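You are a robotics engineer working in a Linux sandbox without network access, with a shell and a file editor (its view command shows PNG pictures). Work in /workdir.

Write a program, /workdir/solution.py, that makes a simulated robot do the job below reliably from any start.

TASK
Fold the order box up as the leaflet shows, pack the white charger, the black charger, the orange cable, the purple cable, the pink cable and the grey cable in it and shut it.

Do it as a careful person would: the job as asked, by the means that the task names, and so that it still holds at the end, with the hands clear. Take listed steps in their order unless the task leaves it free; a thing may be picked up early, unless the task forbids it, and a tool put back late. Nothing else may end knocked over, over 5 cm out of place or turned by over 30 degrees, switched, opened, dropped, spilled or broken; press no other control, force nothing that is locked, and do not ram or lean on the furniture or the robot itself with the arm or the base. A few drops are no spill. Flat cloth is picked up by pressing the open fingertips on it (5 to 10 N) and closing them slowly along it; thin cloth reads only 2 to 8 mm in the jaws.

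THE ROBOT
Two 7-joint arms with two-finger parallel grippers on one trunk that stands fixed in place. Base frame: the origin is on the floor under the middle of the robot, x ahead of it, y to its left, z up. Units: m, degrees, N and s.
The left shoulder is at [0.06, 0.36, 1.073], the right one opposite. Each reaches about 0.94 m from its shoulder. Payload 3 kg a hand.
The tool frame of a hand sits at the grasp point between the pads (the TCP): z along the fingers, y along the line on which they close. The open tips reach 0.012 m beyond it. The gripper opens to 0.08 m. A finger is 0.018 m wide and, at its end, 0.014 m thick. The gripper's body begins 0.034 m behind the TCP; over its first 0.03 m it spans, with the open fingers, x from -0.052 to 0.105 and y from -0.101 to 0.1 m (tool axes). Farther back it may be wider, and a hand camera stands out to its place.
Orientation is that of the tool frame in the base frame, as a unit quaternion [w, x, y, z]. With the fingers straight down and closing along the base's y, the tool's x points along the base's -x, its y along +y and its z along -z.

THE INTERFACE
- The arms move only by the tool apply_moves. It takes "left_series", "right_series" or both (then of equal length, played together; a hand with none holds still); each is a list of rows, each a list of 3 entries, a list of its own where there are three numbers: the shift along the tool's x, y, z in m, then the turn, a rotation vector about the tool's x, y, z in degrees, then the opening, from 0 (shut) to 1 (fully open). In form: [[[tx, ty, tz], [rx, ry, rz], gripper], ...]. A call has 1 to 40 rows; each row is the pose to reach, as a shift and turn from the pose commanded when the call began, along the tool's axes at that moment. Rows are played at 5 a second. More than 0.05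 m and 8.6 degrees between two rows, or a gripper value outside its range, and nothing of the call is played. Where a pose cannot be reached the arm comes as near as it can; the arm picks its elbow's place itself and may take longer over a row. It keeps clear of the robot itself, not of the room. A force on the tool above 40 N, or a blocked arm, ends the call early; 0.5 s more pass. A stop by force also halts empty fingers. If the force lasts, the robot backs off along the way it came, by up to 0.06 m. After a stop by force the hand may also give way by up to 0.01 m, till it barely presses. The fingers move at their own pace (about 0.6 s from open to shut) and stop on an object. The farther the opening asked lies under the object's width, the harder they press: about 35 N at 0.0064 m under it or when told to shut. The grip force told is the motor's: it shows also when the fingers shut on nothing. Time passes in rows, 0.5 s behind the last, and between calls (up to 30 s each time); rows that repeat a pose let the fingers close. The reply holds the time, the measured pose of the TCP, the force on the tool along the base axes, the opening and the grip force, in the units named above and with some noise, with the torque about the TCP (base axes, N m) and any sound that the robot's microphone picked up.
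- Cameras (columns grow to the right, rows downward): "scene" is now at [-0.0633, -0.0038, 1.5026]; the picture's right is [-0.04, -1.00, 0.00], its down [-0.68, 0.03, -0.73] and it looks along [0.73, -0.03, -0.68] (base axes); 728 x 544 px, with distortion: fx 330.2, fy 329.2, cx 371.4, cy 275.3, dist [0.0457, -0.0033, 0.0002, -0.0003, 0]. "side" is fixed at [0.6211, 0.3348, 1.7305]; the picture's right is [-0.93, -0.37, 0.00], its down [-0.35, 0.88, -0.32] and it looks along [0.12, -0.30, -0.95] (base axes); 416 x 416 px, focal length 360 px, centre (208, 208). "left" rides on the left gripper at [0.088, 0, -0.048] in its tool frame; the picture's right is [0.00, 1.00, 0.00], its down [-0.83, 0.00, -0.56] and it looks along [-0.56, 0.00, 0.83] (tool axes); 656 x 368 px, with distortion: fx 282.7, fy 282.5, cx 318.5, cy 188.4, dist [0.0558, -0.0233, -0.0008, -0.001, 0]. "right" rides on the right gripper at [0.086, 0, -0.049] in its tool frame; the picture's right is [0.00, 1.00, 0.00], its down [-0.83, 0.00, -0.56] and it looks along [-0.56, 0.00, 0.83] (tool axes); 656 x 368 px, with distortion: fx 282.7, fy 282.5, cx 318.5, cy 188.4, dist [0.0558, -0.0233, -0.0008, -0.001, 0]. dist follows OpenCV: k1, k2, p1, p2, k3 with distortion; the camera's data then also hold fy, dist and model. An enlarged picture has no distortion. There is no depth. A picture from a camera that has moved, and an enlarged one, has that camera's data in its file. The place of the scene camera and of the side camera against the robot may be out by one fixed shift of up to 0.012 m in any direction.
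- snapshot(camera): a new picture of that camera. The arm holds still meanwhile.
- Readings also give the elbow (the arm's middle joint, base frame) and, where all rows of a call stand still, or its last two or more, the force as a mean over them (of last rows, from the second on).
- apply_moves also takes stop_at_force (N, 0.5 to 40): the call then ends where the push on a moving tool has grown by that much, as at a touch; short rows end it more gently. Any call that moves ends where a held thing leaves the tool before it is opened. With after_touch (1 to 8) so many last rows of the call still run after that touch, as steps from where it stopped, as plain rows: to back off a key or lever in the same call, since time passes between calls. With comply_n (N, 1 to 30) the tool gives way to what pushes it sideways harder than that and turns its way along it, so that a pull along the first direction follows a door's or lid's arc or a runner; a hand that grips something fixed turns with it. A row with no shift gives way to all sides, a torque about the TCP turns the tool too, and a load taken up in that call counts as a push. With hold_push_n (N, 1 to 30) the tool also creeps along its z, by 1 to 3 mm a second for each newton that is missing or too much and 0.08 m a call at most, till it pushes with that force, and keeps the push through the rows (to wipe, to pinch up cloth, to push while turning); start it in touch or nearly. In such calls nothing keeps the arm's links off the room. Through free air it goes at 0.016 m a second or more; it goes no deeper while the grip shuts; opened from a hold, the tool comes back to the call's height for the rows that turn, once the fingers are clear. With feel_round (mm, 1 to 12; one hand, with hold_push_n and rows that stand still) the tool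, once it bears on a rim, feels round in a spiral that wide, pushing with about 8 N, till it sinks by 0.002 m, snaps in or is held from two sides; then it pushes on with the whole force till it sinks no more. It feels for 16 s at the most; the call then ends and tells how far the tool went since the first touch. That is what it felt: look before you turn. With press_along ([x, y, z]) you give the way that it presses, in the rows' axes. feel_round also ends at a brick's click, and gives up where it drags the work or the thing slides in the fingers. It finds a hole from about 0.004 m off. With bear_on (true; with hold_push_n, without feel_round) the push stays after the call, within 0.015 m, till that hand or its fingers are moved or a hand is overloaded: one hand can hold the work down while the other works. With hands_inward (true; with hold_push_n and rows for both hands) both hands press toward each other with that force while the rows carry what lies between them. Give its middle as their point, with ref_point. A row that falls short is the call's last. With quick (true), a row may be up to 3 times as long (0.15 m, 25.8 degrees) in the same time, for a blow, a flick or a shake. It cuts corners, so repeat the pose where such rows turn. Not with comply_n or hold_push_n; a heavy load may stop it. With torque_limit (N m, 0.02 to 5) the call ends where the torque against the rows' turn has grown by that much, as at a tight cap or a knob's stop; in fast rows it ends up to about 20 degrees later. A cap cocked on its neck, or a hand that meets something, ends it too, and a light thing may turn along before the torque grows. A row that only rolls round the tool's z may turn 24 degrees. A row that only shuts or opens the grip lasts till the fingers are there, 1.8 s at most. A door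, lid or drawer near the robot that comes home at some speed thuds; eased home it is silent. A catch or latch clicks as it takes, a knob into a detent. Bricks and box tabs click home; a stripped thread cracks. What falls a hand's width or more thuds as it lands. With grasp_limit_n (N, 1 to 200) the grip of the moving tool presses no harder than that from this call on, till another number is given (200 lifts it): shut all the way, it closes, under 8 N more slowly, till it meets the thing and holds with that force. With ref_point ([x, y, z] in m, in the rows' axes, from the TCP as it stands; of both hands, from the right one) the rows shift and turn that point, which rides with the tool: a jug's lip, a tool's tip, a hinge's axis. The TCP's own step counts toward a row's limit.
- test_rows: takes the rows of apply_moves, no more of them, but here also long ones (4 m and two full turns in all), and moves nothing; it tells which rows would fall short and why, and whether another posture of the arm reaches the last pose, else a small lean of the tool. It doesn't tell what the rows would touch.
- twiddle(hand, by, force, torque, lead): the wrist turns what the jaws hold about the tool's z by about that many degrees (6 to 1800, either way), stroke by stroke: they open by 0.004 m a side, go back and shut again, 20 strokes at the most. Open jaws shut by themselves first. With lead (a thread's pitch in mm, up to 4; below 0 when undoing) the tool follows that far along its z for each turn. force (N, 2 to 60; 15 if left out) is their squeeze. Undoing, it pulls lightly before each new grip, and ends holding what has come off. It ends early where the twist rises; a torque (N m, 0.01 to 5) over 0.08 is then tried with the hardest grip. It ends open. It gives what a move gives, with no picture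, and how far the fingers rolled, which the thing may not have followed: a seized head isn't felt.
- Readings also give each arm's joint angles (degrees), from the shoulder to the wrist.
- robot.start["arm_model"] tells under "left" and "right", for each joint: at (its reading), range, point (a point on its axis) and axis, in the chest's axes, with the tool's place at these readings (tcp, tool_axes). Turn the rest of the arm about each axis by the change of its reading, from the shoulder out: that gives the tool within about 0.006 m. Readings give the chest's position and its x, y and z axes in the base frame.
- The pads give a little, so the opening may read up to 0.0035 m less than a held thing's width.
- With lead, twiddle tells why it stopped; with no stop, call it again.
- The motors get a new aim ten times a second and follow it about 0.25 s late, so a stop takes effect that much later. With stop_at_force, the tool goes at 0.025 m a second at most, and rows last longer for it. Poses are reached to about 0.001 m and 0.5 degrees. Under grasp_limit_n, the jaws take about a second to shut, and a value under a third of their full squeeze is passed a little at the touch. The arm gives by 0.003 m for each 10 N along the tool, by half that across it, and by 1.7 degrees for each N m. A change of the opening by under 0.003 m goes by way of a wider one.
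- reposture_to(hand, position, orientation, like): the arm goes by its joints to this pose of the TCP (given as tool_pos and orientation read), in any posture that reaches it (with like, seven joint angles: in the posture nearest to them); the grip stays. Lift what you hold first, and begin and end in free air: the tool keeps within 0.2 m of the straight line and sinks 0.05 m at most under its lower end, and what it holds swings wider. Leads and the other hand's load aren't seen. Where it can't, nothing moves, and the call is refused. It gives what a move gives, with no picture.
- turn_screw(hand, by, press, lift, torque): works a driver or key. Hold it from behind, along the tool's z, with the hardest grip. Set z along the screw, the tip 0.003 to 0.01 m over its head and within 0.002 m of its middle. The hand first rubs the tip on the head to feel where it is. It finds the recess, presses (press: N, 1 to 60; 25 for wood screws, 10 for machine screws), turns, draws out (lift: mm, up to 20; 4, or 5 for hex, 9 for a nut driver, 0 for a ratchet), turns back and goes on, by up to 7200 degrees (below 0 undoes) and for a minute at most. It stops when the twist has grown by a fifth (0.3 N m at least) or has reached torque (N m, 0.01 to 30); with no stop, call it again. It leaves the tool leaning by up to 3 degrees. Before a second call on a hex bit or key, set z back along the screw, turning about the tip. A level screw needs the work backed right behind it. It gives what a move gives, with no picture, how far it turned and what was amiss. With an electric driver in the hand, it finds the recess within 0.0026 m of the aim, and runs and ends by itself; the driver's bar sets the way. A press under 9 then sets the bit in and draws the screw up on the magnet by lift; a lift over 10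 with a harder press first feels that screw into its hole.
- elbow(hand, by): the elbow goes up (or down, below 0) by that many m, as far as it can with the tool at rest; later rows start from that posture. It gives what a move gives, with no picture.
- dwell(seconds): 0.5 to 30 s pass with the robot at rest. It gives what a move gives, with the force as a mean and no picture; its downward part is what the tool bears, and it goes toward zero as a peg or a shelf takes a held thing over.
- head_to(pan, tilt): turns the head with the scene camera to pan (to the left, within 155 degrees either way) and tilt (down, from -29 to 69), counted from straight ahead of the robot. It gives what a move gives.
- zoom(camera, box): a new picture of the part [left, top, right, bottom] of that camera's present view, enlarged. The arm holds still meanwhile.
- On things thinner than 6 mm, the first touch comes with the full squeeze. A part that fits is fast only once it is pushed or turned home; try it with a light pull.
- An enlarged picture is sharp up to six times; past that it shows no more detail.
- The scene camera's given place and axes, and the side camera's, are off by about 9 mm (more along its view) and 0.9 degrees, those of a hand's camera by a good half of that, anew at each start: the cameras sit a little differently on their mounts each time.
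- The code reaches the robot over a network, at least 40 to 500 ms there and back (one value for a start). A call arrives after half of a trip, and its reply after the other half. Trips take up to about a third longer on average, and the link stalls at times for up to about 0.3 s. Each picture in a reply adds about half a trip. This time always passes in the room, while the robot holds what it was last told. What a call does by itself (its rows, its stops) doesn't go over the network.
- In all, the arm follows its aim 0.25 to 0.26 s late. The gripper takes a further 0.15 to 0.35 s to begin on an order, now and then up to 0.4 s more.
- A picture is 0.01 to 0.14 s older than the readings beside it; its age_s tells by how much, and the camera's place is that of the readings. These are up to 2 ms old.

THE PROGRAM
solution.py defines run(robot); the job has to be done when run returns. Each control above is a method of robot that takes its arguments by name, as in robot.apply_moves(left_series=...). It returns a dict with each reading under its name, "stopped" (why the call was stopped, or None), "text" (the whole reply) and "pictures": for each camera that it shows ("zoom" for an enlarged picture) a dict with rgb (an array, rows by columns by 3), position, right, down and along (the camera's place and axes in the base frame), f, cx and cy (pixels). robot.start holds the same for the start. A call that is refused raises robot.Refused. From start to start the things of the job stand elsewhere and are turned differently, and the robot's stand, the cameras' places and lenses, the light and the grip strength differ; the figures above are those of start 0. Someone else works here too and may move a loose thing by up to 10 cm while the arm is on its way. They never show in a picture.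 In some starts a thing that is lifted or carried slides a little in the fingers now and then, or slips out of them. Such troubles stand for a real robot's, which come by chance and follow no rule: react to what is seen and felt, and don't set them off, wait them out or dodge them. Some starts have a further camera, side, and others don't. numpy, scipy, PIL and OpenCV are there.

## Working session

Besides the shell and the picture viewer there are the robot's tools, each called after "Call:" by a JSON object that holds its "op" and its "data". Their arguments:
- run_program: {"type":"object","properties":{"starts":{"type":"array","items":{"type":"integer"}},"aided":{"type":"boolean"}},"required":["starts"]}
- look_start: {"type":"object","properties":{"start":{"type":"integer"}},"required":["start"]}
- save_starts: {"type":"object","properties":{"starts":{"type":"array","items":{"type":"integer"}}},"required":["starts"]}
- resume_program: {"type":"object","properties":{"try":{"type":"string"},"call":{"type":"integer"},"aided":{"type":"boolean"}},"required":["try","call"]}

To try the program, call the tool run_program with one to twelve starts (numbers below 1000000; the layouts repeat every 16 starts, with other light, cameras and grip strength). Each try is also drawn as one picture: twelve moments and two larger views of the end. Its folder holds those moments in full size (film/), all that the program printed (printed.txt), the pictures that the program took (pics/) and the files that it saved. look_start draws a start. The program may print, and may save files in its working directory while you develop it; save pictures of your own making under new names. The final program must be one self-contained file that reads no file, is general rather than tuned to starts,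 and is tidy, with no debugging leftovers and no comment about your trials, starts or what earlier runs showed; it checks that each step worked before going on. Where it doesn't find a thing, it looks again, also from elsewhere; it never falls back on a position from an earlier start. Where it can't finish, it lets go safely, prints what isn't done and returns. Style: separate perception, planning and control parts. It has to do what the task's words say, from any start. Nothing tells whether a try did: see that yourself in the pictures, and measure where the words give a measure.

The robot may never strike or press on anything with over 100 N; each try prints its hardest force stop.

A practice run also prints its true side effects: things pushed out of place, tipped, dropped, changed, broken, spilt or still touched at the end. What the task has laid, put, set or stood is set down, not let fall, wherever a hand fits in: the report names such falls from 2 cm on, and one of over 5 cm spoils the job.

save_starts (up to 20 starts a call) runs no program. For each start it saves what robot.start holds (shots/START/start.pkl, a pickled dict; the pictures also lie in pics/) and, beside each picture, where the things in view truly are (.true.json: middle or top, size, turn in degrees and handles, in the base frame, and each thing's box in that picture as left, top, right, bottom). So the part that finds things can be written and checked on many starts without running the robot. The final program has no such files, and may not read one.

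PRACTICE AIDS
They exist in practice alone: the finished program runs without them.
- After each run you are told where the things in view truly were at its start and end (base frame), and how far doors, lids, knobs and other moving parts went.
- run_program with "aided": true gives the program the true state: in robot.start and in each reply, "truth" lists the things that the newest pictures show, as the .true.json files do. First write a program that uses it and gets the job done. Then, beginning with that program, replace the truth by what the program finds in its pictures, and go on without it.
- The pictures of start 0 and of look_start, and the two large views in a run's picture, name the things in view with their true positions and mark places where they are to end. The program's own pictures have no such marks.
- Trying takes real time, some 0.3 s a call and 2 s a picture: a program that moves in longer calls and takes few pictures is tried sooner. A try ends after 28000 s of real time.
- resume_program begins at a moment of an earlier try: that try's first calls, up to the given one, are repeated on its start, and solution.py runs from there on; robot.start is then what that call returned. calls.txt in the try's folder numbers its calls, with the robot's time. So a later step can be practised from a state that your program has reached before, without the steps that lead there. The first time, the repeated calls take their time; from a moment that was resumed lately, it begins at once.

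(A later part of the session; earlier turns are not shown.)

View /tmp/m.png

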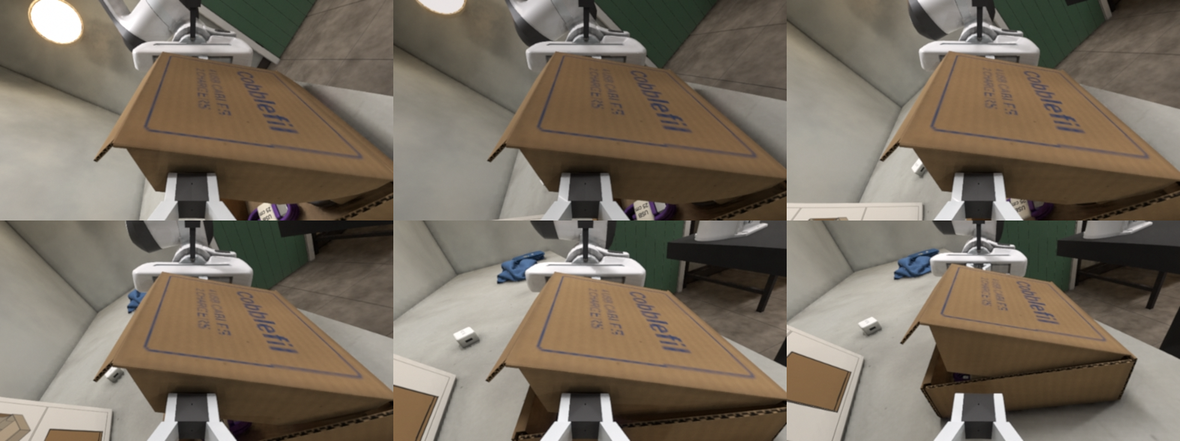

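```bash
cd /workdir; ls; ls dev runs; cat dev/lib0.py dev/lib1.py
```

```text
dev
pics
runs
shots
solution.py
start0
dev:
e1.py
e10.py
e11.py
e12.py
e13.py
e14.py
e2.py
e3.py
e4.py
e5.py
e6.py
e7.py
e8.py
e9.py
kin.py
lay.py
lg
lib0.py
lib1.py
mont.py
t.py
vis.py

runs:
002_start0
003_start0
004_start0
005_start2
006_start2
007_start2
008_start2
009_start2
010_start2
011_start10
012_start10
013_start2
014_start2
015_start2
016_start2
017_start2
018_start2
019_start2
020_start2
021_start2
022_start2
023_start2
024_start2
025_start2
026_start2
027_start2
028_start2
029_start2
030_start2
031_start2
032_start2
033_start2
034_start2
035_start2
036_start2
037_start2
038_start2
039_start2
040_start2
import numpy as np, pickle
from scipy.spatial.transform import Rotation as Ro
np.set_printoptions(precision=4,suppress=True,linewidth=200)
def quat(R):
    x=Ro.from_matrix(R).as_quat(); return [float(x[3]),float(x[0]),float(x[1]),float(x[2])]
def mat(q): return Ro.from_quat([q[1],q[2],q[3],q[0]]).as_matrix()
def rx(d): return Ro.from_euler('x',d,degrees=True).as_matrix()
def ry(d): return Ro.from_euler('y',d,degrees=True).as_matrix()
def rz(d): return Ro.from_euler('z',d,degrees=True).as_matrix()
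R0=np.diag([-1.,1,-1])
class Bot:
    def __init__(s,robot):
        s.r=robot; s.last=robot.start; s.cmd={}; s.T={}
        for h in('left','right'): s.sync(h); 
        s.g={h:min(1,robot.start[h+'_finger_gap']/0.08) for h in('left','right')}
        s.note(robot.start)
    def note(s,r):
        if 'left_tool_pos' in r: s.last=r
        for t in r.get('truth') or []: s.T[t['name'].replace('order box ','')]=t
        return r
    def sync(s,h):
        s.cmd[h]=(np.array(s.last[h+'_tool_pos']),mat(s.last[h+'_orientation']))
    def repo(s,h,p,R,**k):
        r=s.note(s.r.reposture_to(hand=h,position=[float(v) for v in p],orientation=quat(R),**k)); s.cmd[h]=(np.array(p,float),R); return r
    def move(s,left=None,right=None,step=0.03,ang=7,**kw):
        W={h:w for h,w in(('left',left),('right',right)) if w}
        n=len(next(iter(W.values())))
        cur={h:(*s.cmd[h],s.g[h]) for h in W}; rows={h:[] for h in W}
        for i in range(n):
            tg={};m=1
            for h in W:
                p,R,g=W[h][i]; c=cur[h]
                p=c[0] if p is None else np.array(p,float); R=c[1] if R is None else R; g=c[2] if g is None else g
                rv=Ro.from_matrix(c[1].T@R).as_rotvec()
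                m=max(m,int(np.ceil(np.linalg.norm(p-c[0])/step)),int(np.ceil(np.degrees(np.linalg.norm(rv))/ang)))
                tg[h]=(p,R,g,rv)
            for h in W:
                c=cur[h];p,R,g,rv=tg[h]
                for k in range(1,m+1):
                    u=k/m; rows[h].append((c[0]+(p-c[0])*u,c[1]@Ro.from_rotvec(rv*u).as_matrix(),c[2]+(g-c[2])*u))
                cur[h]=(p,R,g)
        N=len(next(iter(rows.values())))
        for a in range(0,N,40):
            args={}
            for h in W:
                p0,Rc=s.cmd[h]
                args[h+'_series']=[[(Rc.T@(p-p0)).tolist(),np.degrees(Ro.from_matrix(Rc.T@R).as_rotvec()).tolist(),float(np.clip(g,0,1))] for p,R,g in rows[h][a:a+40]]
            r=s.note(s.r.apply_moves(**args,**kw))
            for h in W:
                p,R,g=rows[h][a:a+40][-1]; s.cmd[h]=(p,R); s.g[h]=g
            extra=[l for l in r['text'].split('\n') if not l.startswith(('left_','right_','chest','head','time','left joints allow','stops so far','stopped in','right joints allow'))]
            if extra: print('   txt:',extra)
            if 'out of reach' in r['text'] and not r['stopped']: r['stopped']='short'
            if r['stopped']:
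                print('   STOP',r['stopped'][:400])
                for h in (W if r['stopped']=='short' else ('left','right')): s.sync(h)
                break
        return r
    def snap(s,c): return s.note(s.r.snapshot(camera=c))
    def zoom(s,c,b): return s.note(s.r.zoom(camera=c,box=[float(v) for v in b]))
SH={'left side':'LS','right side':'RS','left front ear':'LFE','right front ear':'RFE','left back ear':'LBE','right back ear':'RBE','front wall':'FW','wall top':'WT','inner wall':'IW','back wall':'BW','lid':'LID','left lid wing':'LW','right lid wing':'RW','lid flap':'FL'}
def rep(b,tag=''):
    r=b.last; t={x['name'].replace('order box ',''):x for x in r.get('truth') or []}
    bx=b.T['order box']
    s=' '.join(f"{SH[n]}={t[n]['now']:.0f}" for n in SH if n in t)
    hs=''
    for h in('left','right'):
        hs+=f" {h[0]}:{np.round(b.B.inv(r[h+'_tool_pos']),1).tolist()} F{np.round(b.B.R.T@np.array(r.get(h+'_mean force',r[h+'_force'])),1).tolist()} g{r[h+'_finger_gap']*1000:.1f}"
    print(f"{tag} t={r['time_s']} box={np.round(b.B.inv(bx['centre'])).tolist()} {bx['yaw']} tilt {bx['tilt']} | {s} |{hs}")
class Frame:
    def __init__(s,c,yaw): s.o=np.array([c[0],c[1],0.74]); s.R=rz(yaw); s.yaw=yaw
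    def __call__(s,x,y,z): return s.o+s.R@np.array([x,y,z])/1000
    def inv(s,p): return s.R.T@(np.array(p)-s.o)*1000
def boxframe(b):
    t=b.T['order box']; b.B=Frame(t['centre'],t['yaw']); return b.B
def sind(a): return np.sin(np.radians(a))
def cosd(a): return np.cos(np.radians(a))
import builtins
def print(*a):
    with open('log.txt','a') as f: builtins.print(*a,file=f)
W=[(None,None,None)]
TIP=12.2; HW=8.6; TH=13.3
def T(b,x,y,z,yaw=0,gap=0,ax=0,ay=0,off=(0,0)):
    """finger-tip point (offset in box axes before tilt) at x,y,z; ax, ay: tilt about box x, y"""
    R=rx(ax)@ry(ay); p=np.array([x,y,z])+R@np.array([-off[0],-off[1],TIP])
    return (b.B(*p),b.B.R@R@rz(yaw)@R0,gap/80)
def ang(b,n): return b.T[[k for k,v in SH.items() if v==n][0]]['now']
def fine(b):
    t={x['name'].replace('order box ',''):x for x in b.last['truth']}
    c=t['order box']; ys=[]
    for n,s in(('left side',180),('right side',0),('front wall',-90),('back wall',90)):
        if n in t:
            d=np.array(t[n]['pivot'])-c['centre']; ys.append((np.degrees(np.arctan2(d[1],d[0]))-s+180)%360-180)
    b.B=Frame(c['centre'],np.mean(ys+[c['yaw']]*2)); return b.B
def hold(b,h,x,y,yaw=0,gap=80,ax=0,ay=0,depth=10,z=3,off=(0,0)):
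    k=dict(yaw=yaw,gap=gap,ax=ax,ay=ay,off=off)
    b.move(**{h:[T(b,x,y,z+15,**k)]+W},step=0.02)
    b.move(**{h:[T(b,x,y,z,**k),T(b,x-0.3*depth,y+(0.15 if h=='left' else -0.15)*depth,z-depth,**k)]+W*3},step=0.004); rep(b,'hold')
def look(b,cam='side',size=0.42,at=(0,60,30)):
    p=b.r.start['pictures'].get(cam) if cam in b.r.start['pictures'] else None
    if p is None or cam!='side':
        if not hasattr(b,'cams'): b.cams={}
        if cam not in b.cams: b.cams[cam]=b.snap(cam)['pictures'][cam]
        p=b.cams[cam]
    d=b.B(*at)-p['position']; z=d@p['along']; u=p['f']*(d@p['right'])/z+p['cx']; v=p['f']*(d@p['down'])/z+p['cy']; s=p['f']*size/z/2
    H,Wd=p['rgb'].shape[:2]
    return b.zoom(cam,[max(0,u-s),max(0,v-s*H/Wd),min(Wd,u+s),min(H,v+s*H/Wd)])
def test(b,left=None,right=None):
    args={}
    for h,w in(('left',left),('right',right)):
        if w:
            p0,Rc=b.cmd[h]
            args[h+'_series']=[[(Rc.T@(p-p0)).tolist(),np.degrees(Ro.from_matrix(Rc.T@R).as_rotvec()).tolist(),float(g)] for p,R,g in w]
    return b.r.test_rows(**args)
def pair(b,pts,y=0,gap=80,wait=0,dy=0,ax=0):
    L=[T(b,x,y+dy,z,yaw=-180,gap=gap,ay=-t,ax=-ax,off=(-HW,0)) for x,z,t in pts]+W*wait
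    R=[T(b,-x,y-dy,z,yaw=0,gap=gap,ay=t,ax=ax,off=(HW,0)) for x,z,t in pts]+W*wait
    return dict(left=L,right=R)
def drag(b,c,yaw,n=5):
    for k in range(n):
        B=fine(b); G=Frame(c,yaw)
        if np.linalg.norm(B.o-G.o)<0.008 and abs(B.yaw-yaw)<3: break
        hold(b,'left',0,40,depth=9)
        b.B=G
        b.move(left=[T(b,-2.7,41.3,-6,gap=80)],step=0.008,ang=2.5); rep(b,'drag')
        b.move(left=[T(b,0,40,15,gap=80)],step=0.008)
    fine(b)
def ear(b,h,sx,sy,yaw0,top=145,r=38,z=25,gap=14):
    def P(a,z=z,g=gap):
        u=np.array([-sx*sind(a),sy*cosd(a)]); n=np.array([sx*cosd(a),sy*sind(a)])
        p=np.array([sx*94,sy*83.3])+r*u-n*(gap/2-1.5)*min(1,max(a,0)/20)
        return T(b,p[0],p[1],z,yaw=yaw0+sx*sy*a,gap=g)
    b.move(**{h:[P(0,75,40),W[0]]})
    b.move(**{h:[P(0,z,40),P(0)]},step=0.015); rep(b,'ear0')
    b.move(**{h:[P(a) for a in np.linspace(8,90,11)]},ang=8.4); rep(b,'ear90')
    b.move(**{h:[P(a) for a in np.linspace(97,top,8)]+W*2},ang=8.4); rep(b,'eartop')
    b.move(**{h:[P(a) for a in np.linspace(top-7,84,8)]+[P(84,z,30),P(84,75,30)]},ang=8.4); rep(b,'earrel')
def fwlift(b):
    P=lambda y,z,t=0: T(b,0,y,z,gap=0,ax=t,off=(0,TH))
    b.move(right=[P(-195,-0.7,-5),W[0],P(-187,-0.7,-5)]+W*3,step=0.003); rep(b,'pre')
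    arc=lambda a,r,t: P(-86.5-r*cosd(a),r*sind(a)-0.7,t)
    b.move(right=[arc(3,100.5,-3),arc(6,100.5,0),arc(9,100.5,5)]+W*3); rep(b,'9')
    b.move(right=[arc(12,100.3,12),arc(15,100,20),arc(18,99.5,27)]+W*3); rep(b,'18')
    b.move(right=[arc(22,98,32),arc(26,96,35),arc(30,93,35)]+W*3); rep(b,'30')
    b.move(right=[arc(35,88,35),arc(40,83,35),arc(45,78,35)]+W*3); rep(b,'45')
def front(b,snap=False):
    g=40
    P=lambda y,z,t=0,g=g: T(b,0,y,z,gap=g,ax=t,off=(0,g/2+TH))
    def C(th,be,rho,t,g=g,n=1.5):
        ga=th+be
        return P(-86.5-50*cosd(th)-rho*cosd(ga)-n*sind(ga),1.5+50*sind(th)+rho*sind(ga)-n*cosd(ga),t,g)
    b.move(right=[P(-195,-0.7,-5),W[0],P(-187,-0.7,-5)]+W*3,step=0.003); rep(b,'pre')
    b.move(right=[C(0,be,50,-4,n=2) for be in (5,10,15,20,25,30)]+W*3); rep(b,'b30')
    b.move(right=[C(0,38,49,0),C(0,46,47,3),C(0,54,44,6),C(0,62,41,9),C(0,70,38,12),C(0,80,37,15)]+W*3); rep(b,'b80')
    for t0 in (0,30,60):
        b.move(right=[C(th,80-th/9,37,15) for th in np.linspace(t0+6,t0+30,5)]+W*3); rep(b,f'th{t0+30}')
        if snap: b.snap('right')
    def Q(yL,yT,z,t):
        gap=(yL-yT)/cosd(t)
        return T(b,0,yL,z,gap=gap,ax=t,off=(0,gap/2))
    for q in ((-52,-94,62,15),(-48,-90,53,15),(-51,-89,39,15),(-61,-89,27,10),(-71,-89,23,5),(-78,-88,21,0)):
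        r=b.move(right=[Q(*q)]+W*4,step=0.004); rep(b,f'q{q}')
        if snap: b.snap('right')
    b.move(right=[(None,None,0)]+W*4); rep(b,'pinch')
    b.move(right=[(None,None,0.4)]+W*4); rep(b,'open')
def ear2(b,h,sx,sy,yaw,gaps=(16,),z=28,r=40):
    def P(xa,y,xb,z=z):
        return T(b,sx*(xa+xb)/2,sy*y,z,yaw=yaw,gap=xb-xa)
    b.move(**{h:[P(125,83.3+r,150,75),W[0]]})
    b.move(**{h:[P(125,83.3+r,150)]},step=0.015)
    pts=[P(105,83.3+r,135),P(85,83.3+r*0.95,125),P(68,83.3+r*0.72,112),P(58,83.3+10,104),P(60,83.3-12,98),P(68,83.3-28,94)]
    b.move(**{h:pts+W*2},step=0.008); rep(b,'hook')
    for g in gaps:
        b.move(**{h:[P(93-g,83.3-36,93)]+W*5},step=0.008); rep(b,f'g{g}')
        b.move(**{h:[P(66,83.3-26,96),P(56,83.3-10,102),P(56,83.3+22,106)]+W*2},step=0.008); rep(b,'rel')
        if g!=gaps[-1]: b.move(**{h:pts[-2:]},step=0.008)
    b.move(**{h:[P(56,83.3+22,106,75)]})
def ear3(b,h,sx,sy,yaw,gaps=(16,),z=16,r=40):
    def P(xa,y,xb,z=z):
        return T(b,sx*(xa+xb)/2,sy*y,z,yaw=yaw,gap=xb-xa)
    def A(a,z=z,out=0,gap=46):
        u=np.array([-sx*sind(a),sy*cosd(a)]); n=np.array([sx*cosd(a),sy*sind(a)])
        p=np.array([sx*93,sy*83.3])+(r-6.6-gap/2)*u+n*(HW+1.5+out)
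        return T(b,p[0],p[1],z,yaw=yaw+sx*sy*(a-90),gap=gap,ay=-out/4*(sx>0))
    b.move(**{h:[A(15,70,32),W[0]]})
    b.move(**{h:[A(15,z,32)]},step=0.015)
    b.move(**{h:[A(20,z,6)]+[A(a) for a in np.linspace(28,90,9)]+W*2},step=0.008,ang=8.4); rep(b,'e90')
    pts=[P(60,83.3-8,100),P(68,83.3-26,95)]
    b.move(**{h:pts+W*2},step=0.008); rep(b,'hook')
    for g in gaps:
        b.move(**{h:[P(93-g,83.3-36,93)]+W*5},step=0.008); rep(b,f'g{g}')
        b.move(**{h:[P(66,83.3-26,96),P(56,83.3-10,102),P(56,83.3+22,106)]+W*2},step=0.008); rep(b,'rel')
        if g!=gaps[-1]: b.move(**{h:pts},step=0.008)
    b.move(**{h:[P(56,83.3+22,106,70)]})
def front2(b,snap=False):
    P=lambda y,z,t=0,g=0: T(b,0,y,z,gap=g,ax=t,off=(0,g/2+TH))
    b.move(right=[P(-195,-0.7,-5),W[0],P(-188,-0.7,-5)]+W*3,step=0.003); rep(b,'pre')
    arc=lambda a,r,t,g=0: P(-86.5-r*cosd(a),r*sind(a)-0.7,t,g)
    b.move(right=[arc(3,101.5,-3),arc(6,101.5,0),arc(9,101.5,5)]+W*3); rep(b,'9')
    b.move(right=[arc(12,101.3,12),arc(15,101,20),arc(18,100.5,25)]+W*3); rep(b,'18')
    b.move(right=[arc(22,99.5,30),arc(26,98,32),arc(30,95,33)]+W*3); rep(b,'30')
    b.move(right=[arc(35,90,35),arc(40,86,35),arc(45,82,35)]+W*3); rep(b,'45')
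    b.move(right=[arc(a,82,35) for a in range(50,61,5)]+W*3); rep(b,'60')
    b.move(right=[arc(a,82+(a-60)/4,35-(a-60)*2/3,(a-60)*1.5) for a in range(65,91,5)]+W*3); rep(b,'90')
    def Q(yL,yT,z,t):
        gap=(yL-yT)/cosd(t)
        return T(b,0,yL,z,gap=gap,ax=t,off=(0,gap/2))
    for q in ((-90,-135,86,15),(-76,-122,79,15),(-60,-106,68,15),(-50,-94,55,15),(-51,-89,39,15),(-61,-89,27,10),(-71,-89,23,5),(-78,-88,21,0)):
        r=b.move(right=[Q(*q)]+W*4,step=0.004); rep(b,f'q{q}')
        if snap: b.snap('right')
    b.move(right=[(None,None,0)]+W*4); rep(b,'pinch')
    b.move(right=[(None,None,0.4)]+W*4); rep(b,'open')
def G(b,tip,a,cam,gap):
    a=np.array(a,float); a/=np.linalg.norm(a); x=np.array(cam,float); x=x-a*(a@x); x/=np.linalg.norm(x)
    return (b.B(*(np.array(tip)-a*TIP)),b.B.R@np.stack([x,np.cross(a,x),a],1),gap/80)
def U(a): return np.array([0,cosd(a),sind(a)])
def N(a): return np.array([0,-sind(a),cosd(a)])
X=np.array([1.,0,0])
def lidpt(bw,lid,l,n=0): return np.array([0,86.5,1.5])+50*U(bw)+l*U(bw+lid)+n*N(bw+lid)
def flappose(b,bw,lid,fl,gap,out=0):
    t=bw+lid+fl; a=-X*cosd(35)-U(t)*sind(35)
    return G(b,lidpt(bw,lid,163.5)+21*U(t)+58*X-a*out,a,U(t),gap)
def wingpose(b,sx,bw,lid,w,gap,out=0,l=100):
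    d=sx*X*cosd(w)+N(bw+lid)*sind(w)
    return G(b,lidpt(bw,lid,l)+sx*87*X+d*(22+out),-d,U(bw+lid),gap)
def clamppose(b,sx,bw,lid,x,l=118,n=25):
    return G(b,lidpt(bw,lid,l,n)+sx*x*X,-sx*X,U(bw+lid-80),0)
def lidang(b):
    t={x['name'].replace('order box ',''):x for x in b.last['truth']}
    if 'lid' not in t:
        print('no lid',t.get('back wall',{}).get('now'),b.B.inv(t['lid flap']['pivot']) if 'lid flap' in t else None); return 45,0
    p=b.B.inv(t['lid']['pivot']); bw=np.degrees(np.arctan2(p[2]-1.5,p[1]-86.5))
    if 'back wall' in t: bw=t['back wall']['now']
    print('bw,lid',bw,t['lid']['now']); return bw,t['lid']['now']
```

```bash
cd /workdir; for f in e5 e6 e7 e9 e10 e11 e12 e13 e14; do echo "#### $f"; cat dev/$f.py; done
```

```text
#### e5
def run(robot):
    b=Bot(robot); fine(b)
    b.move(left=[T(b,0,30,100,gap=80)],right=[([0.5,-0.25,0.95],R0,0)])
    b.snap('left')
    drag(b,[0.635,0.06],25)
    b.move(left=[T(b,80,40,80,yaw=-90,gap=80),T(b,150,20,50,yaw=-180,gap=80)],right=[T(b,-200,-150,100),T(b,-170,0,60)]); rep(b)
    look(b)
    k=dict(y=20)
    b.move(**pair(b,[(148,15,6)],wait=1,**k),step=0.02)
    b.move(**pair(b,[(148,-0.7,6)],wait=2,**k),step=0.004); rep(b,'down')
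    for x in (142,140,138):
        b.move(**pair(b,[(x,-0.7,6)],wait=3,**k),step=0.002); rep(b,f'in{x}')
    b.move(**pair(b,[(138,15,6)],wait=3,**k),step=0.005); rep(b,'up')
    for x in (136,134,132,130):
        r=b.move(**pair(b,[(x,15+(138-x),6)],wait=3,**k),step=0.002); rep(b,f'in{x}')
        if r['stopped']: return
    look(b)
    for a in (45,60,75,90,100,110,120,128):
        r=b.move(**pair(b,[(91.5+45*cosd(a),45*sind(a),0)],wait=3,**k),step=0.004); rep(b,f'a{a}')
        if r['stopped']: break
    look(b)
    b.move(**pair(b,[(125,45,0)],wait=3,**k),step=0.01); rep(b,'rel')
    for t in (0,-10,-20,-30):
      for dy in (0,20,35):
        print(t,dy,test(b,**pair(b,[(x,40,t) for x in range(130,30,-10)],dy=dy))['text'][:150])
#### e6
def run(robot):
    b=Bot(robot); fine(b)
    b.snap('left');b.snap('right')
    k=dict(y=0,dy=35)
    def arc(a,r=40):
        if a<=90: return (91.5+50*cosd(a)+1.5*sind(a),min(40,45*sind(a)),-10)
        return (91.5+r*cosd(a)+1.5*sind(a),1.5+r*sind(a)-1.5*cosd(a),-10-min(a-90,40)*0.5)
    def J(): print('   J',b.last['left_joint angles'],b.last['right_joint angles'])
    b.move(**pair(b,[(127,36,-10)],wait=3,**k),step=0.005); rep(b,'st');J()
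    for top,dw in ((95,30),(95,0),(95,0),(120,0),(135,0),(150,0),(165,0),(178,0),(178,20)):
        r=b.move(**pair(b,[arc(a) for a in np.linspace(70,top,6)],wait=3,**k),step=0.008); rep(b,f'a{top}');J()
        if dw: b.note(robot.dwell(seconds=dw)); b.note(robot.dwell(seconds=2)); rep(b,'dwell')
        if top>160: look(b)
        r=b.move(**pair(b,[arc(a) for a in np.linspace(top,58,6)],wait=3,**k),step=0.008); rep(b,f'rel')
#### e7
def run(robot):
    b=Bot(robot); fine(b)
    b.snap('left');b.snap('right')
    b.move(**pair(b,[(130,80,0)],dy=35))
    b.move(left=[T(b,0,190,70,yaw=-90,gap=70,ax=-10)],right=[T(b,-130,-120,80,gap=40)]); fine(b); rep(b)
    hold(b,'left',0,190,yaw=-90,depth=6,gap=70,ax=-10,off=(0,HW))
    ear3(b,'right',-1,-1,90,(10,))
    ear3(b,'right',1,-1,90,(10,))
    b.move(left=[T(b,0,190,75,yaw=-90,gap=80)],right=[T(b,0,-165,75,yaw=90,gap=70,ax=10)]); fine(b); rep(b)
    hold(b,'right',0,-165,yaw=90,depth=5,gap=70,ax=10,off=(0,-HW))
    ear3(b,'left',-1,1,-90,(10,))
    ear3(b,'left',1,1,-90,(10,))
    Y=78
    b.move(left=[T(b,0,Y,70,yaw=-90),T(b,0,Y,25,yaw=-90)],right=[T(b,0,-170,30,yaw=90),T(b,0,-210,15)]); b.snap('left');b.snap('right'); fine(b); rep(b,'over')
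    b.move(left=[T(b,-0.5,Y+4,6,yaw=-90),T(b,-1,Y-4,1,yaw=-90),T(b,-2,Y-3,-7,yaw=-90)]+W*3,step=0.003); rep(b,f'z')
    front2(b,True)
    b.move(right=[T(b,0,-83,70,gap=32),T(b,0,-150,100,gap=32)],left=[T(b,0,Y,30,yaw=-90),T(b,0,Y,100,yaw=-90)]); rep(b,'end')
    b.snap('left');b.snap('right')
#### e9
def run(robot):
    b=Bot(robot); fine(b); b.snap('right')
    g=30
    P=lambda y,z,t=0,g=g: T(b,0,y,z,gap=g,ax=t,off=(0,g/2+TH))
    def C(th,be,rho,t,g=g,n=1.5):
        ga=th+be
        return P(-86.5-50*cosd(th)-rho*cosd(ga)-n*sind(ga),1.5+50*sind(th)+rho*sind(ga)-n*cosd(ga),t,g)
    b.move(right=[P(-195,70,0),P(-195,12,0),W[0]]); rep(b,'low')
    b.move(right=[P(-180,12,0),P(-165,24,5),C(0,75,35,12)]+W*3,step=0.006); rep(b,'b75')
    for t0 in (0,15,30,45,60,75):
        b.move(right=[C(th,75-th/18,35,15,30+th/6) for th in np.linspace(t0+5,t0+15,3)]+W*3); rep(b,f'th{t0+15}')
        if t0%30: b.snap('right')
    def Q(yL,yT,z,t):
        gap=(yL-yT)/cosd(t)
        return T(b,0,yL,z,gap=gap,ax=t,off=(0,gap/2))
    for q in ((-52,-94,62,15),(-48,-90,53,15),(-51,-89,39,15),(-61,-89,27,10),(-71,-89,23,5),(-78,-88,21,0)):
        r=b.move(right=[Q(*q)]+W*4,step=0.004); rep(b,f'q{q}')
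        b.snap('right')
    b.move(right=[(None,None,0)]+W*4); rep(b,'pinch')
    b.move(right=[(None,None,0.4)]+W*4); rep(b,'open')
    b.move(right=[T(b,0,-83,70,gap=32),T(b,0,-150,100,gap=32)]+W*2,left=[T(b,0,75,40,yaw=-90),T(b,0,75,110,yaw=-90)]+W*2); rep(b,'end')
    b.snap('left');b.snap('right')
#### e10
def run(robot):
    b=Bot(robot); b.snap('right'); fine(b); rep(b,'s')
    def Q(yL,yT,z,t,x=0):
        gap=(yL-yT)/cosd(t)
        return T(b,x,yL,z,gap=gap,ax=t,off=(0,gap/2))
    b.move(left=[T(b,0,75,70,yaw=-90),T(b,0,130,70,yaw=-90,gap=80,ax=-25)])
    b.move(right=[Q(-67,-89,27,0),Q(-65,-89,18,0)]+W*4,step=0.004); rep(b,'open')
    r=b.move(right=[T(b,0,-82,18,gap=0)]+W*5,step=0.004); rep(b,f'p')
    b.move(right=[(None,None,0)]+W*4,grasp_limit_n=9); rep(b,'light'); print(b.last['right_grip_force'])
    for z in (14,10,6,2,-2,-5):
        b.move(right=[T(b,0,-82,z,gap=0)]+W*3,step=0.004); rep(b,f'z{z}')
    look(b,'left',0.22,(0,-80,20))
    b.move(right=[(None,None,0.3)]+W*4); rep(b,'open')
    b.move(right=[T(b,0,-82,18,gap=24)]+W*3,step=0.004); rep(b,f'up')
    look(b,'left',0.22,(0,-80,20))
#### e11
def run(robot):
    b=Bot(robot); b.snap('right'); fine(b); rep(b,'s')
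    b.move(left=[T(b,0,130,200,yaw=-90,gap=80,ax=-25)],right=[T(b,-40,-83,22,ay=-15,gap=24)])
    b.move(right=[T(b,-40,-83,22,ay=-15,gap=0)]+W*3,grasp_limit_n=200)
    C=np.array([0.64,0.05]); Y=70
    old=b.B; b.B=Frame(C,Y)
    p,R,g=flappose(b,0,0,0,50,50)
    b.repo('left',p+[0,0,0.12],R,like=[-30,40,20,145,91,76,-100]); print(b.last['left_joint angles'])
    pts=[]
    for u in np.linspace(0.1,1,10):
        b.B=Frame(old.o[:2]*(1-u)+C*u,old.yaw*(1-u)+Y*u); pts.append(T(b,-40,-83,23,ay=-15,gap=0))
    b.move(right=pts+W*2,ang=4); b.snap('scene'); rep(b,'moved'); fine(b)
    b.move(left=[flappose(b,0,0,0,50,50),flappose(b,0,0,0,50)]+W); b.snap('left'); rep(b,'at flap'); print(b.last['left_joint angles'])
    b.move(left=[flappose(b,0,0,0,0)]+W*3); rep(b,'pinched')
    b.move(left=[flappose(b,a,a/30,0,0) for a in range(5,91,5)]+W*3); b.snap('scene'); rep(b,'bw90');print(b.last['left_joint angles']); lidang(b)
    b.move(left=[flappose(b,a,3,0,0) for a in range(85,49,-5)]+[flappose(b,50,3,a,0) for a in range(7,120,7)]+W*3); b.snap('scene'); rep(b,'fl119');print(b.last['left_joint angles']); lidang(b)
    b.move(left=[flappose(b,48,1,a,0) for a in range(112,60,-7)]+[flappose(b,48,1,63,24)]+W*3+[flappose(b,48,1,63,24,110)]); b.snap('scene'); rep(b,'rel')
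    b.move(right=[T(b,-40,-83,23,ay=-15,gap=30)]+W*3+[T(b,-40,-83,90,ay=-15,gap=30),T(b,-200,-20,160,gap=60)]); b.snap('side'); b.snap('scene'); rep(b,'free')
    fine(b); bw,lid=lidang(b)
    P=lambda sx,*a: wingpose(b,sx,bw,lid,*a)
    b.repo('right',*P(-1,0,60,70)[:2],like=[-4,31,8,139,92,85,-32]); print(b.last['right_joint angles'])
    b.move(left=[(b.B(230,230,180),None,None),P(1,0,60,70)]); print(b.last['left_joint angles'])
    b.snap('left');b.snap('right')
    b.move(left=[P(1,0,60,70),P(1,0,60),P(1,0,0)]+W*4,right=[P(-1,0,60,70),P(-1,0,60),P(-1,0,0)]+W*4); b.snap('scene'); rep(b,'wings')
    for h,sx in(('left',1),('right',-1)):
        b.move(**{h:[P(sx,w,0) for w in range(7,106,7)]+W*2}); b.snap('scene'); rep(b,'w105'); print(b.last[h+'_joint angles'])
        b.move(**{h:[P(sx,w,0) for w in range(98,55,-7)]+[P(sx,56,24)]+W*3+[P(sx,56,24,50),P(sx,30,24,70),P(sx,0,0,70)]}); rep(b,'rel')
    b.snap('scene'); rep(b,'end'); lidang(b)
#### e12
def H(p,z,yaw,gap,tilt=0):
    R=rz(yaw)@ry(-tilt)@R0
    return (np.array([p[0],p[1],0.74+z/1000])-R[:,2]*TIP/1000,R,gap/80)
def run(robot):
    b=Bot(robot); b.snap('scene'); fine(b); rep(b,'s')
    items={'white':((0.91,-0.201),-64),'black':((0.62,-0.296),-2),'orange':((0.661,-0.453),-118),'purple':((0.867,-0.306),-79),'pink':((0.776,-0.293),168),'grey':((0.639,-0.378),163)}
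    slots={'white':(0,-36),'black':(0,42),'orange':(-48,-36),'purple':(48,-36),'pink':(-48,42),'grey':(48,42)}
    b.move(right=[(b.cmd['right'][0]+[0,-0.05,0.15],None,None)])
    b.repo('right',*H((0.6,-0.2),150,0,60)[:2])
    def pick(p,yaw,tilt=0,gap=55):
        b.move(right=[H(p,90,yaw,gap,tilt)],step=0.045,ang=8.4); b.snap('right')
        b.move(right=[H(p,20,yaw,gap,tilt),H(p,5,yaw,gap,tilt),W[0],H(p,5,yaw,0,tilt)]+W*2+[H(p,90,yaw,0,tilt)]); print('gap',b.last['right_finger_gap'],b.last['right_force'])
    for n,(p,yaw) in items.items():
        yaw=(yaw+90)%180-90
        if n in('white','purple'):
            y2=yaw+90; t=20 if n=='white' else 8
            pick(p,y2,t,80); p=(0.74,-0.17); yaw=-40
            b.move(right=[H(p,90,50,0,t),H(p,15,50,0,t),H(p,5.5,50,0,t),W[0],H(p,5.5,50,80,t)]+W*2+[H(p,90,50,80,t)])
        pick(p,yaw)
        x,y=slots[n]; g=b.last['right_finger_gap']*1000+6; k=dict(yaw=-90,ay=-np.sign(x)*5)
        b.move(right=[T(b,x,y,90,**k),T(b,x,y,25,**k),T(b,x,y,10,**k)]+W*3); rep(b,n)
        b.move(right=[T(b,x,y,10,gap=g,**k)]+W*2+[T(b,x*0.9,y,90,gap=g,**k)]); b.snap('right'); rep(b,n)
        print({k[:3]:(np.round(b.B.inv(t['centre'])).tolist(),t['yaw']) for k,t in b.T.items() if 'cable' in k or 'charger' in k})
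#### e13
def run(robot):
    b=Bot(robot); b.snap('scene'); fine(b); rep(b,'s')
    bw,lid=28.7,4.4
    b.move(right=[T(b,-150,40,200,yaw=-90)],left=[(b.B(190,220,130),None,0)])
    def CP(sx,bw,lid,x,dy=0,n=22):
        p,R,g=clamppose(b,sx,bw,lid,x,n=n); return p+b.B.R[:,1]*dy/1000,R,g
    def PP(L,w=3): return dict(left=[CP(1,*a) for a in L]+W*w,right=[CP(-1,*a) for a in L]+W*w)
    b.repo('right',*clamppose(b,-1,bw,lid,190)[:2],like=[0,33,19,154,126,85,-120]); print(b.last['right_joint angles'])
    b.move(**PP([(bw,lid,170),(bw,lid,125,0,14)]),ang=8)
    b.move(**PP([(bw,lid,103,0,14),(bw,lid,88,0,22),(bw,lid,83)]),step=0.005); b.snap('scene'); rep(b,'clamp')
    b.move(**PP([(a,lid+(a-30)/10,83,-(a-30)/6) for a in range(35,91,5)])); b.snap('side'); rep(b,'up'); lidang(b)
    for a0 in (10,20,30,40):
        b.move(**PP([(90,a,83,-10-(a-10)*0.7) for a in (a0+3,a0+6,a0+10)])); b.snap('side'); rep(b,f'{a0+10}'); lidang(b); b.snap('left')
    b.move(**PP([(90,a,83,-40) for a in range(53,69,3)])); b.snap('side'); rep(b,'68'); lidang(b); b.snap('left')
    b.move(**PP([(90,68,95,-40),(90,68,130,-40)]),step=0.01); b.snap('side'); rep(b,'rel'); lidang(b); b.snap('left')
#### e14
def run(robot):
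    b=Bot(robot); b.snap('side'); fine(b); rep(b,'s')
    def L(phi,dy=0,dz=0):
        zB=53+71*np.tan(np.radians(phi))+dz
        return T(b,0,88+dy,zB-33.8,yaw=-180,gap=80,ax=-25,off=(0,40))
    def R(y,z): return T(b,0,y,z,yaw=90,ax=12,ay=-15,off=(0,HW))
    b.move(left=[(b.B(170,40,200),None,1)],right=[(b.B(-170,0,200),None,0)])
    b.repo('left',*L(23,10,70)[:2]); print(b.last['left_joint angles'])
    b.repo('right',*R(-125,150)[:2]); print(b.last['right_joint angles'])
    b.move(left=[L(23,6,10)],right=[R(-118,72)])
    b.move(left=[L(20.5,2)]+W*3,step=0.004); b.snap('right'); rep(b,'hold')
    hy,hz=86.5-163.5*cosd(20.5),51.5+163.5*sind(20.5)
    for a0 in (35,50,65):
        b.move(right=[R(hy-42*cosd(a)+1,hz-42*sind(a)-11) for a in (a0+5,a0+10,a0+15)]+W*3,step=0.004); b.snap('right'); rep(b,f'a{a0+15}')
    for ph in (17,14,10):
        b.move(left=[L(ph,0,-1)]+W*3,step=0.004); b.snap('right'); rep(b,f'phi{ph}')
    b.move(right=[R(-110,62),R(-130,100)]); b.snap('right'); rep(b,'out')
    for dz in (3,-3,-8):
        b.move(left=[L(0,-1,dz)]+W*3,step=0.004); b.snap('right'); rep(b,f'dz{dz}')
    b.move(left=[L(0,5,10),L(0,30,100)]); b.snap('right'); rep(b,'free')
    robot.dwell(seconds=10); b.snap('right'); rep(b,'later'); b.snap('left'); rep(b,'later')
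```

```bash
cd /workdir; cat runs/039_start2/log.txt | cut -c1-330; ls runs/039_start2/pics | tail -20; cat dev/kin.py dev/vis.py dev/lay.py
```

```text
s t=494.4 box=[0.0, 0.0, 1.0] 70.0 tilt 0 | RS=89 RFE=90 LBE=91 RBE=92 WT=87 IW=92 BW=29 RW=52 | l:[194.8, 212.9, 81.6] F[-0.1, 0.5, -1.3] g0.0 r:[42.5, 41.0, 103.2] F[0.1, -0.5, 0.6] g32.1
[18.1, 24.3, 3.1, 159.7, 130.7, 91.6, -140.5]
clamp t=509.1 box=[-0.0, -2.0, 1.0] 70.0 tilt 0 | LS=89 LBE=91 RBE=92 BW=29 LID=4 LW=94 RW=96 FL=60 | l:[100.2, 217.2, 107.5] F[10.9, 0.8, -0.1] g0.0 r:[-99.2, 216.7, 107.5] F[-9.5, -0.3, 0.7] g0.0
up t=512.8 box=[0.0, -15.0, 1.0] 71.0 tilt 0 | LS=89 RS=89 LBE=91 RBE=92 LID=17 LW=99 RW=98 FL=60 | l:[98.8, 33.7, 164.3] F[9.9, 0.3, 1.3] g0.0 r:[-99.0, 30.7, 163.0] F[-9.8, -0.3, 0.5] g0.0
bw,lid 101.74168263359637 16.6
20 t=514.6 box=[0.0, -18.0, 1.0] 71.0 tilt 0 | LS=89 RS=89 LBE=91 RBE=92 LID=20 LW=97 RW=95 FL=60 | l:[99.4, 7.9, 156.2] F[8.6, 0.6, 1.3] g0.0 r:[-99.2, 5.7, 154.7] F[-7.9, -0.5, 0.1] g0.0
bw,lid 110.82886374136189 19.8
30 t=516.6 box=[0.0, -24.0, 1.0] 70.0 tilt 0 | LS=89 RS=89 LBE=91 RBE=92 LID=30 LW=97 RW=95 FL=60 | l:[99.8, -16.7, 143.4] F[8.5, 0.0, 2.6] g0.0 r:[-98.9, -17.3, 142.0] F[-8.6, -0.3, 0.0] g0.0
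bw,lid 116.62555739258285 30.1
40 t=518.6 box=[1.0, -32.0, 1.0] 70.0 tilt 0 | LS=89 RS=89 LFE=90 RFE=90 LID=40 LW=97 RW=95 FL=60 | l:[100.1, -37.7, 128.9] F[9.1, -0.1, -0.6] g0.0 r:[-98.4, -38.9, 127.4] F[-8.8, 0.3, 1.5] g0.0
bw,lid 122.94552451687665 39.6
50 t=520.7 box=[1.0, -38.0, 1.0] 71.0 tilt 0 | LS=89 RS=89 LFE=90 RFE=90 LID=50 LW=97 RW=94 FL=60 | l:[100.5, -55.9, 111.2] F[8.9, -0.0, 0.3] g0.0 r:[-98.3, -57.8, 110.1] F[-8.4, 0.5, 0.3] g0.0
bw,lid 128.04812961965467 49.7
68 t=523.3 box=[1.0, -40.0, 1.0] 71.0 tilt 0 | LS=89 RS=89 LFE=90 RFE=90 LID=68 LW=96 RW=95 FL=60 | l:[100.5, -70.8, 75.8] F[8.7, 0.6, 1.1] g0.0 r:[-98.3, -72.6, 74.8] F[-8.3, 0.1, -0.1] g0.0
bw,lid 128.9553808061645 67.6
rel t=525.9 box=[0.0, -39.0, 1.0] 71.0 tilt 0 | LS=89 RS=89 LFE=90 RFE=90 RBE=92 LID=67 LW=87 RW=87 | l:[141.0, -69.1, 76.7] F[0.1, -0.0, 0.1] g0.0 r:[-142.7, -71.8, 75.8] F[0.1, 0.0, 0.1] g0.0
bw,lid 128.71719855031867 67.3
295_side.json
295_side.png
296_left.json
296_left.png
298_side.json
298_side.png
299_left.json
299_left.png
301_side.json
301_side.png
302_left.json
302_left.png
304_side.json
304_side.png
305_left.json
305_left.png
307_side.json
307_side.png
308_left.json
308_left.png
import numpy as np, pickle
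from scipy.spatial.transform import Rotation as Ro
def rot(axis,deg):
    a=np.asarray(axis,float); a=a/np.linalg.norm(a); t=np.radians(deg)
    K=np.array([[0,-a[2],a[1]],[a[2],0,-a[0]],[-a[1],a[0],0]])
    return np.eye(3)+np.sin(t)*K+(1-np.cos(t))*K@K
class Arm:
    def __init__(s,start,hand):
        m=start['arm_model'][hand]
        s.at=np.array(m['at']); s.rng=np.array(m['range']); c=np.array(start['chest position'])
        s.pt=np.array(m['point'])+c; s.ax=np.array(m['axis']); s.tcp=np.array(m['tcp'])+c; s.R=np.array(m['tool_axes']).T
    def fk(s,q):
        R=np.eye(3);t=np.zeros(3);P=[];A=[]
        for i in range(7):
            p=R@s.pt[i]+t;a=R@s.ax[i];P.append(p);A.append(a)
            Q=rot(a,q[i]-s.at[i]);R=Q@R;t=Q@(t-p)+p
        return R@s.tcp+t,R@s.R,np.array(P),np.array(A)
    def ik(s,p,R,q0=None,it=80):
        q=np.array(s.at if q0 is None else q0,float)
        for k in range(it):
            pp,RR,P,A=s.fk(q)
            e=np.r_[p-pp,0.3*Ro.from_matrix(R@RR.T).as_rotvec()]
            if np.linalg.norm(e)<2e-4: break
            J=np.vstack([np.cross(A,pp-P).T,0.3*A.T])
            mid=s.rng.mean(1);half=(s.rng[:,1]-s.rng[:,0])/2
            w=np.clip(1-(np.abs(q-mid)/half)**8,0.02,1)
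            dq=w*((J).T@np.linalg.solve((J*w)@J.T+1e-4*np.eye(6),e))
            dq=np.degrees(dq); dq*=min(1,15/np.abs(dq).max())
            q=np.clip(q+dq,s.rng[:,0],s.rng[:,1])
        return q,np.linalg.norm(e)
if __name__=='__main__':
    np.set_printoptions(precision=3,suppress=True,linewidth=200)
    d=pickle.load(open('shots/0/start.pkl','rb'))
    R0=np.diag([-1.,1,-1])
    for h in('left','right'):
        a=Arm(d,h)
        for y in (0.45,0.3,0.15,0,-0.15,-0.3,-0.45):
            out=[]
            for z in (0.76,0.86,0.96):
                best=0
                for x in np.arange(0.4,1.0,0.01):
                    q,e=a.ik(np.array([x,y,z]),R0)
                    if e<1e-3: best=x
                out.append(round(best,2))
            print(h,y,out)
import numpy as np, json, cv2
def load(f):
    c=json.load(open(f+'.json')); c={k:(np.array(v) if isinstance(v,list) else v) for k,v in c.items()}
    c['rgb']=cv2.imread(f+'.png')[:,:,::-1].copy(); return c
def proj(c,P):
    d=np.asarray(P)-c['position']; z=d@c['along']; x=d@c['right']/z; y=d@c['down']/z
    if 'dist' in c:
        k1,k2,p1,p2,k3=c['dist']; r=x*x+y*y; s=1+k1*r+k2*r*r+k3*r**3
        x,y=x*s+2*p1*x*y+p2*(r+2*x*x),y*s+p1*(r+2*y*y)+2*p2*x*y
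    return np.stack([c['f']*x+c['cx'],c.get('fy',c['f'])*y+c['cy']],-1)
def ortho(c,o,ex,ey,xr,yr,res):
    X,Y=np.meshgrid(np.arange(*xr,res),np.arange(*yr,res))
    P=o+X[...,None]*ex+Y[...,None]*ey
    uv=proj(c,P).astype(np.float32)-0.5
    return cv2.remap(c['rgb'],uv[...,0],uv[...,1],cv2.INTER_CUBIC)
import json,glob,numpy as np
def layout(s):
    T={}
    for f in glob.glob(f'shots/{s}/pics/*.true.json'):
        for t in json.load(open(f))['things']: T[t['name']]=t
    return T
if __name__=='__main__':
  for s in range(16):
    T=layout(s); b=T['order box']
    print(s,b['centre'][:2],b['yaw'],' | '.join(f"{n[:2]} {t['centre'][0]:.2f} {t['centre'][1]:.2f}" for n,t in sorted(T.items()) if 'order' not in n))
```

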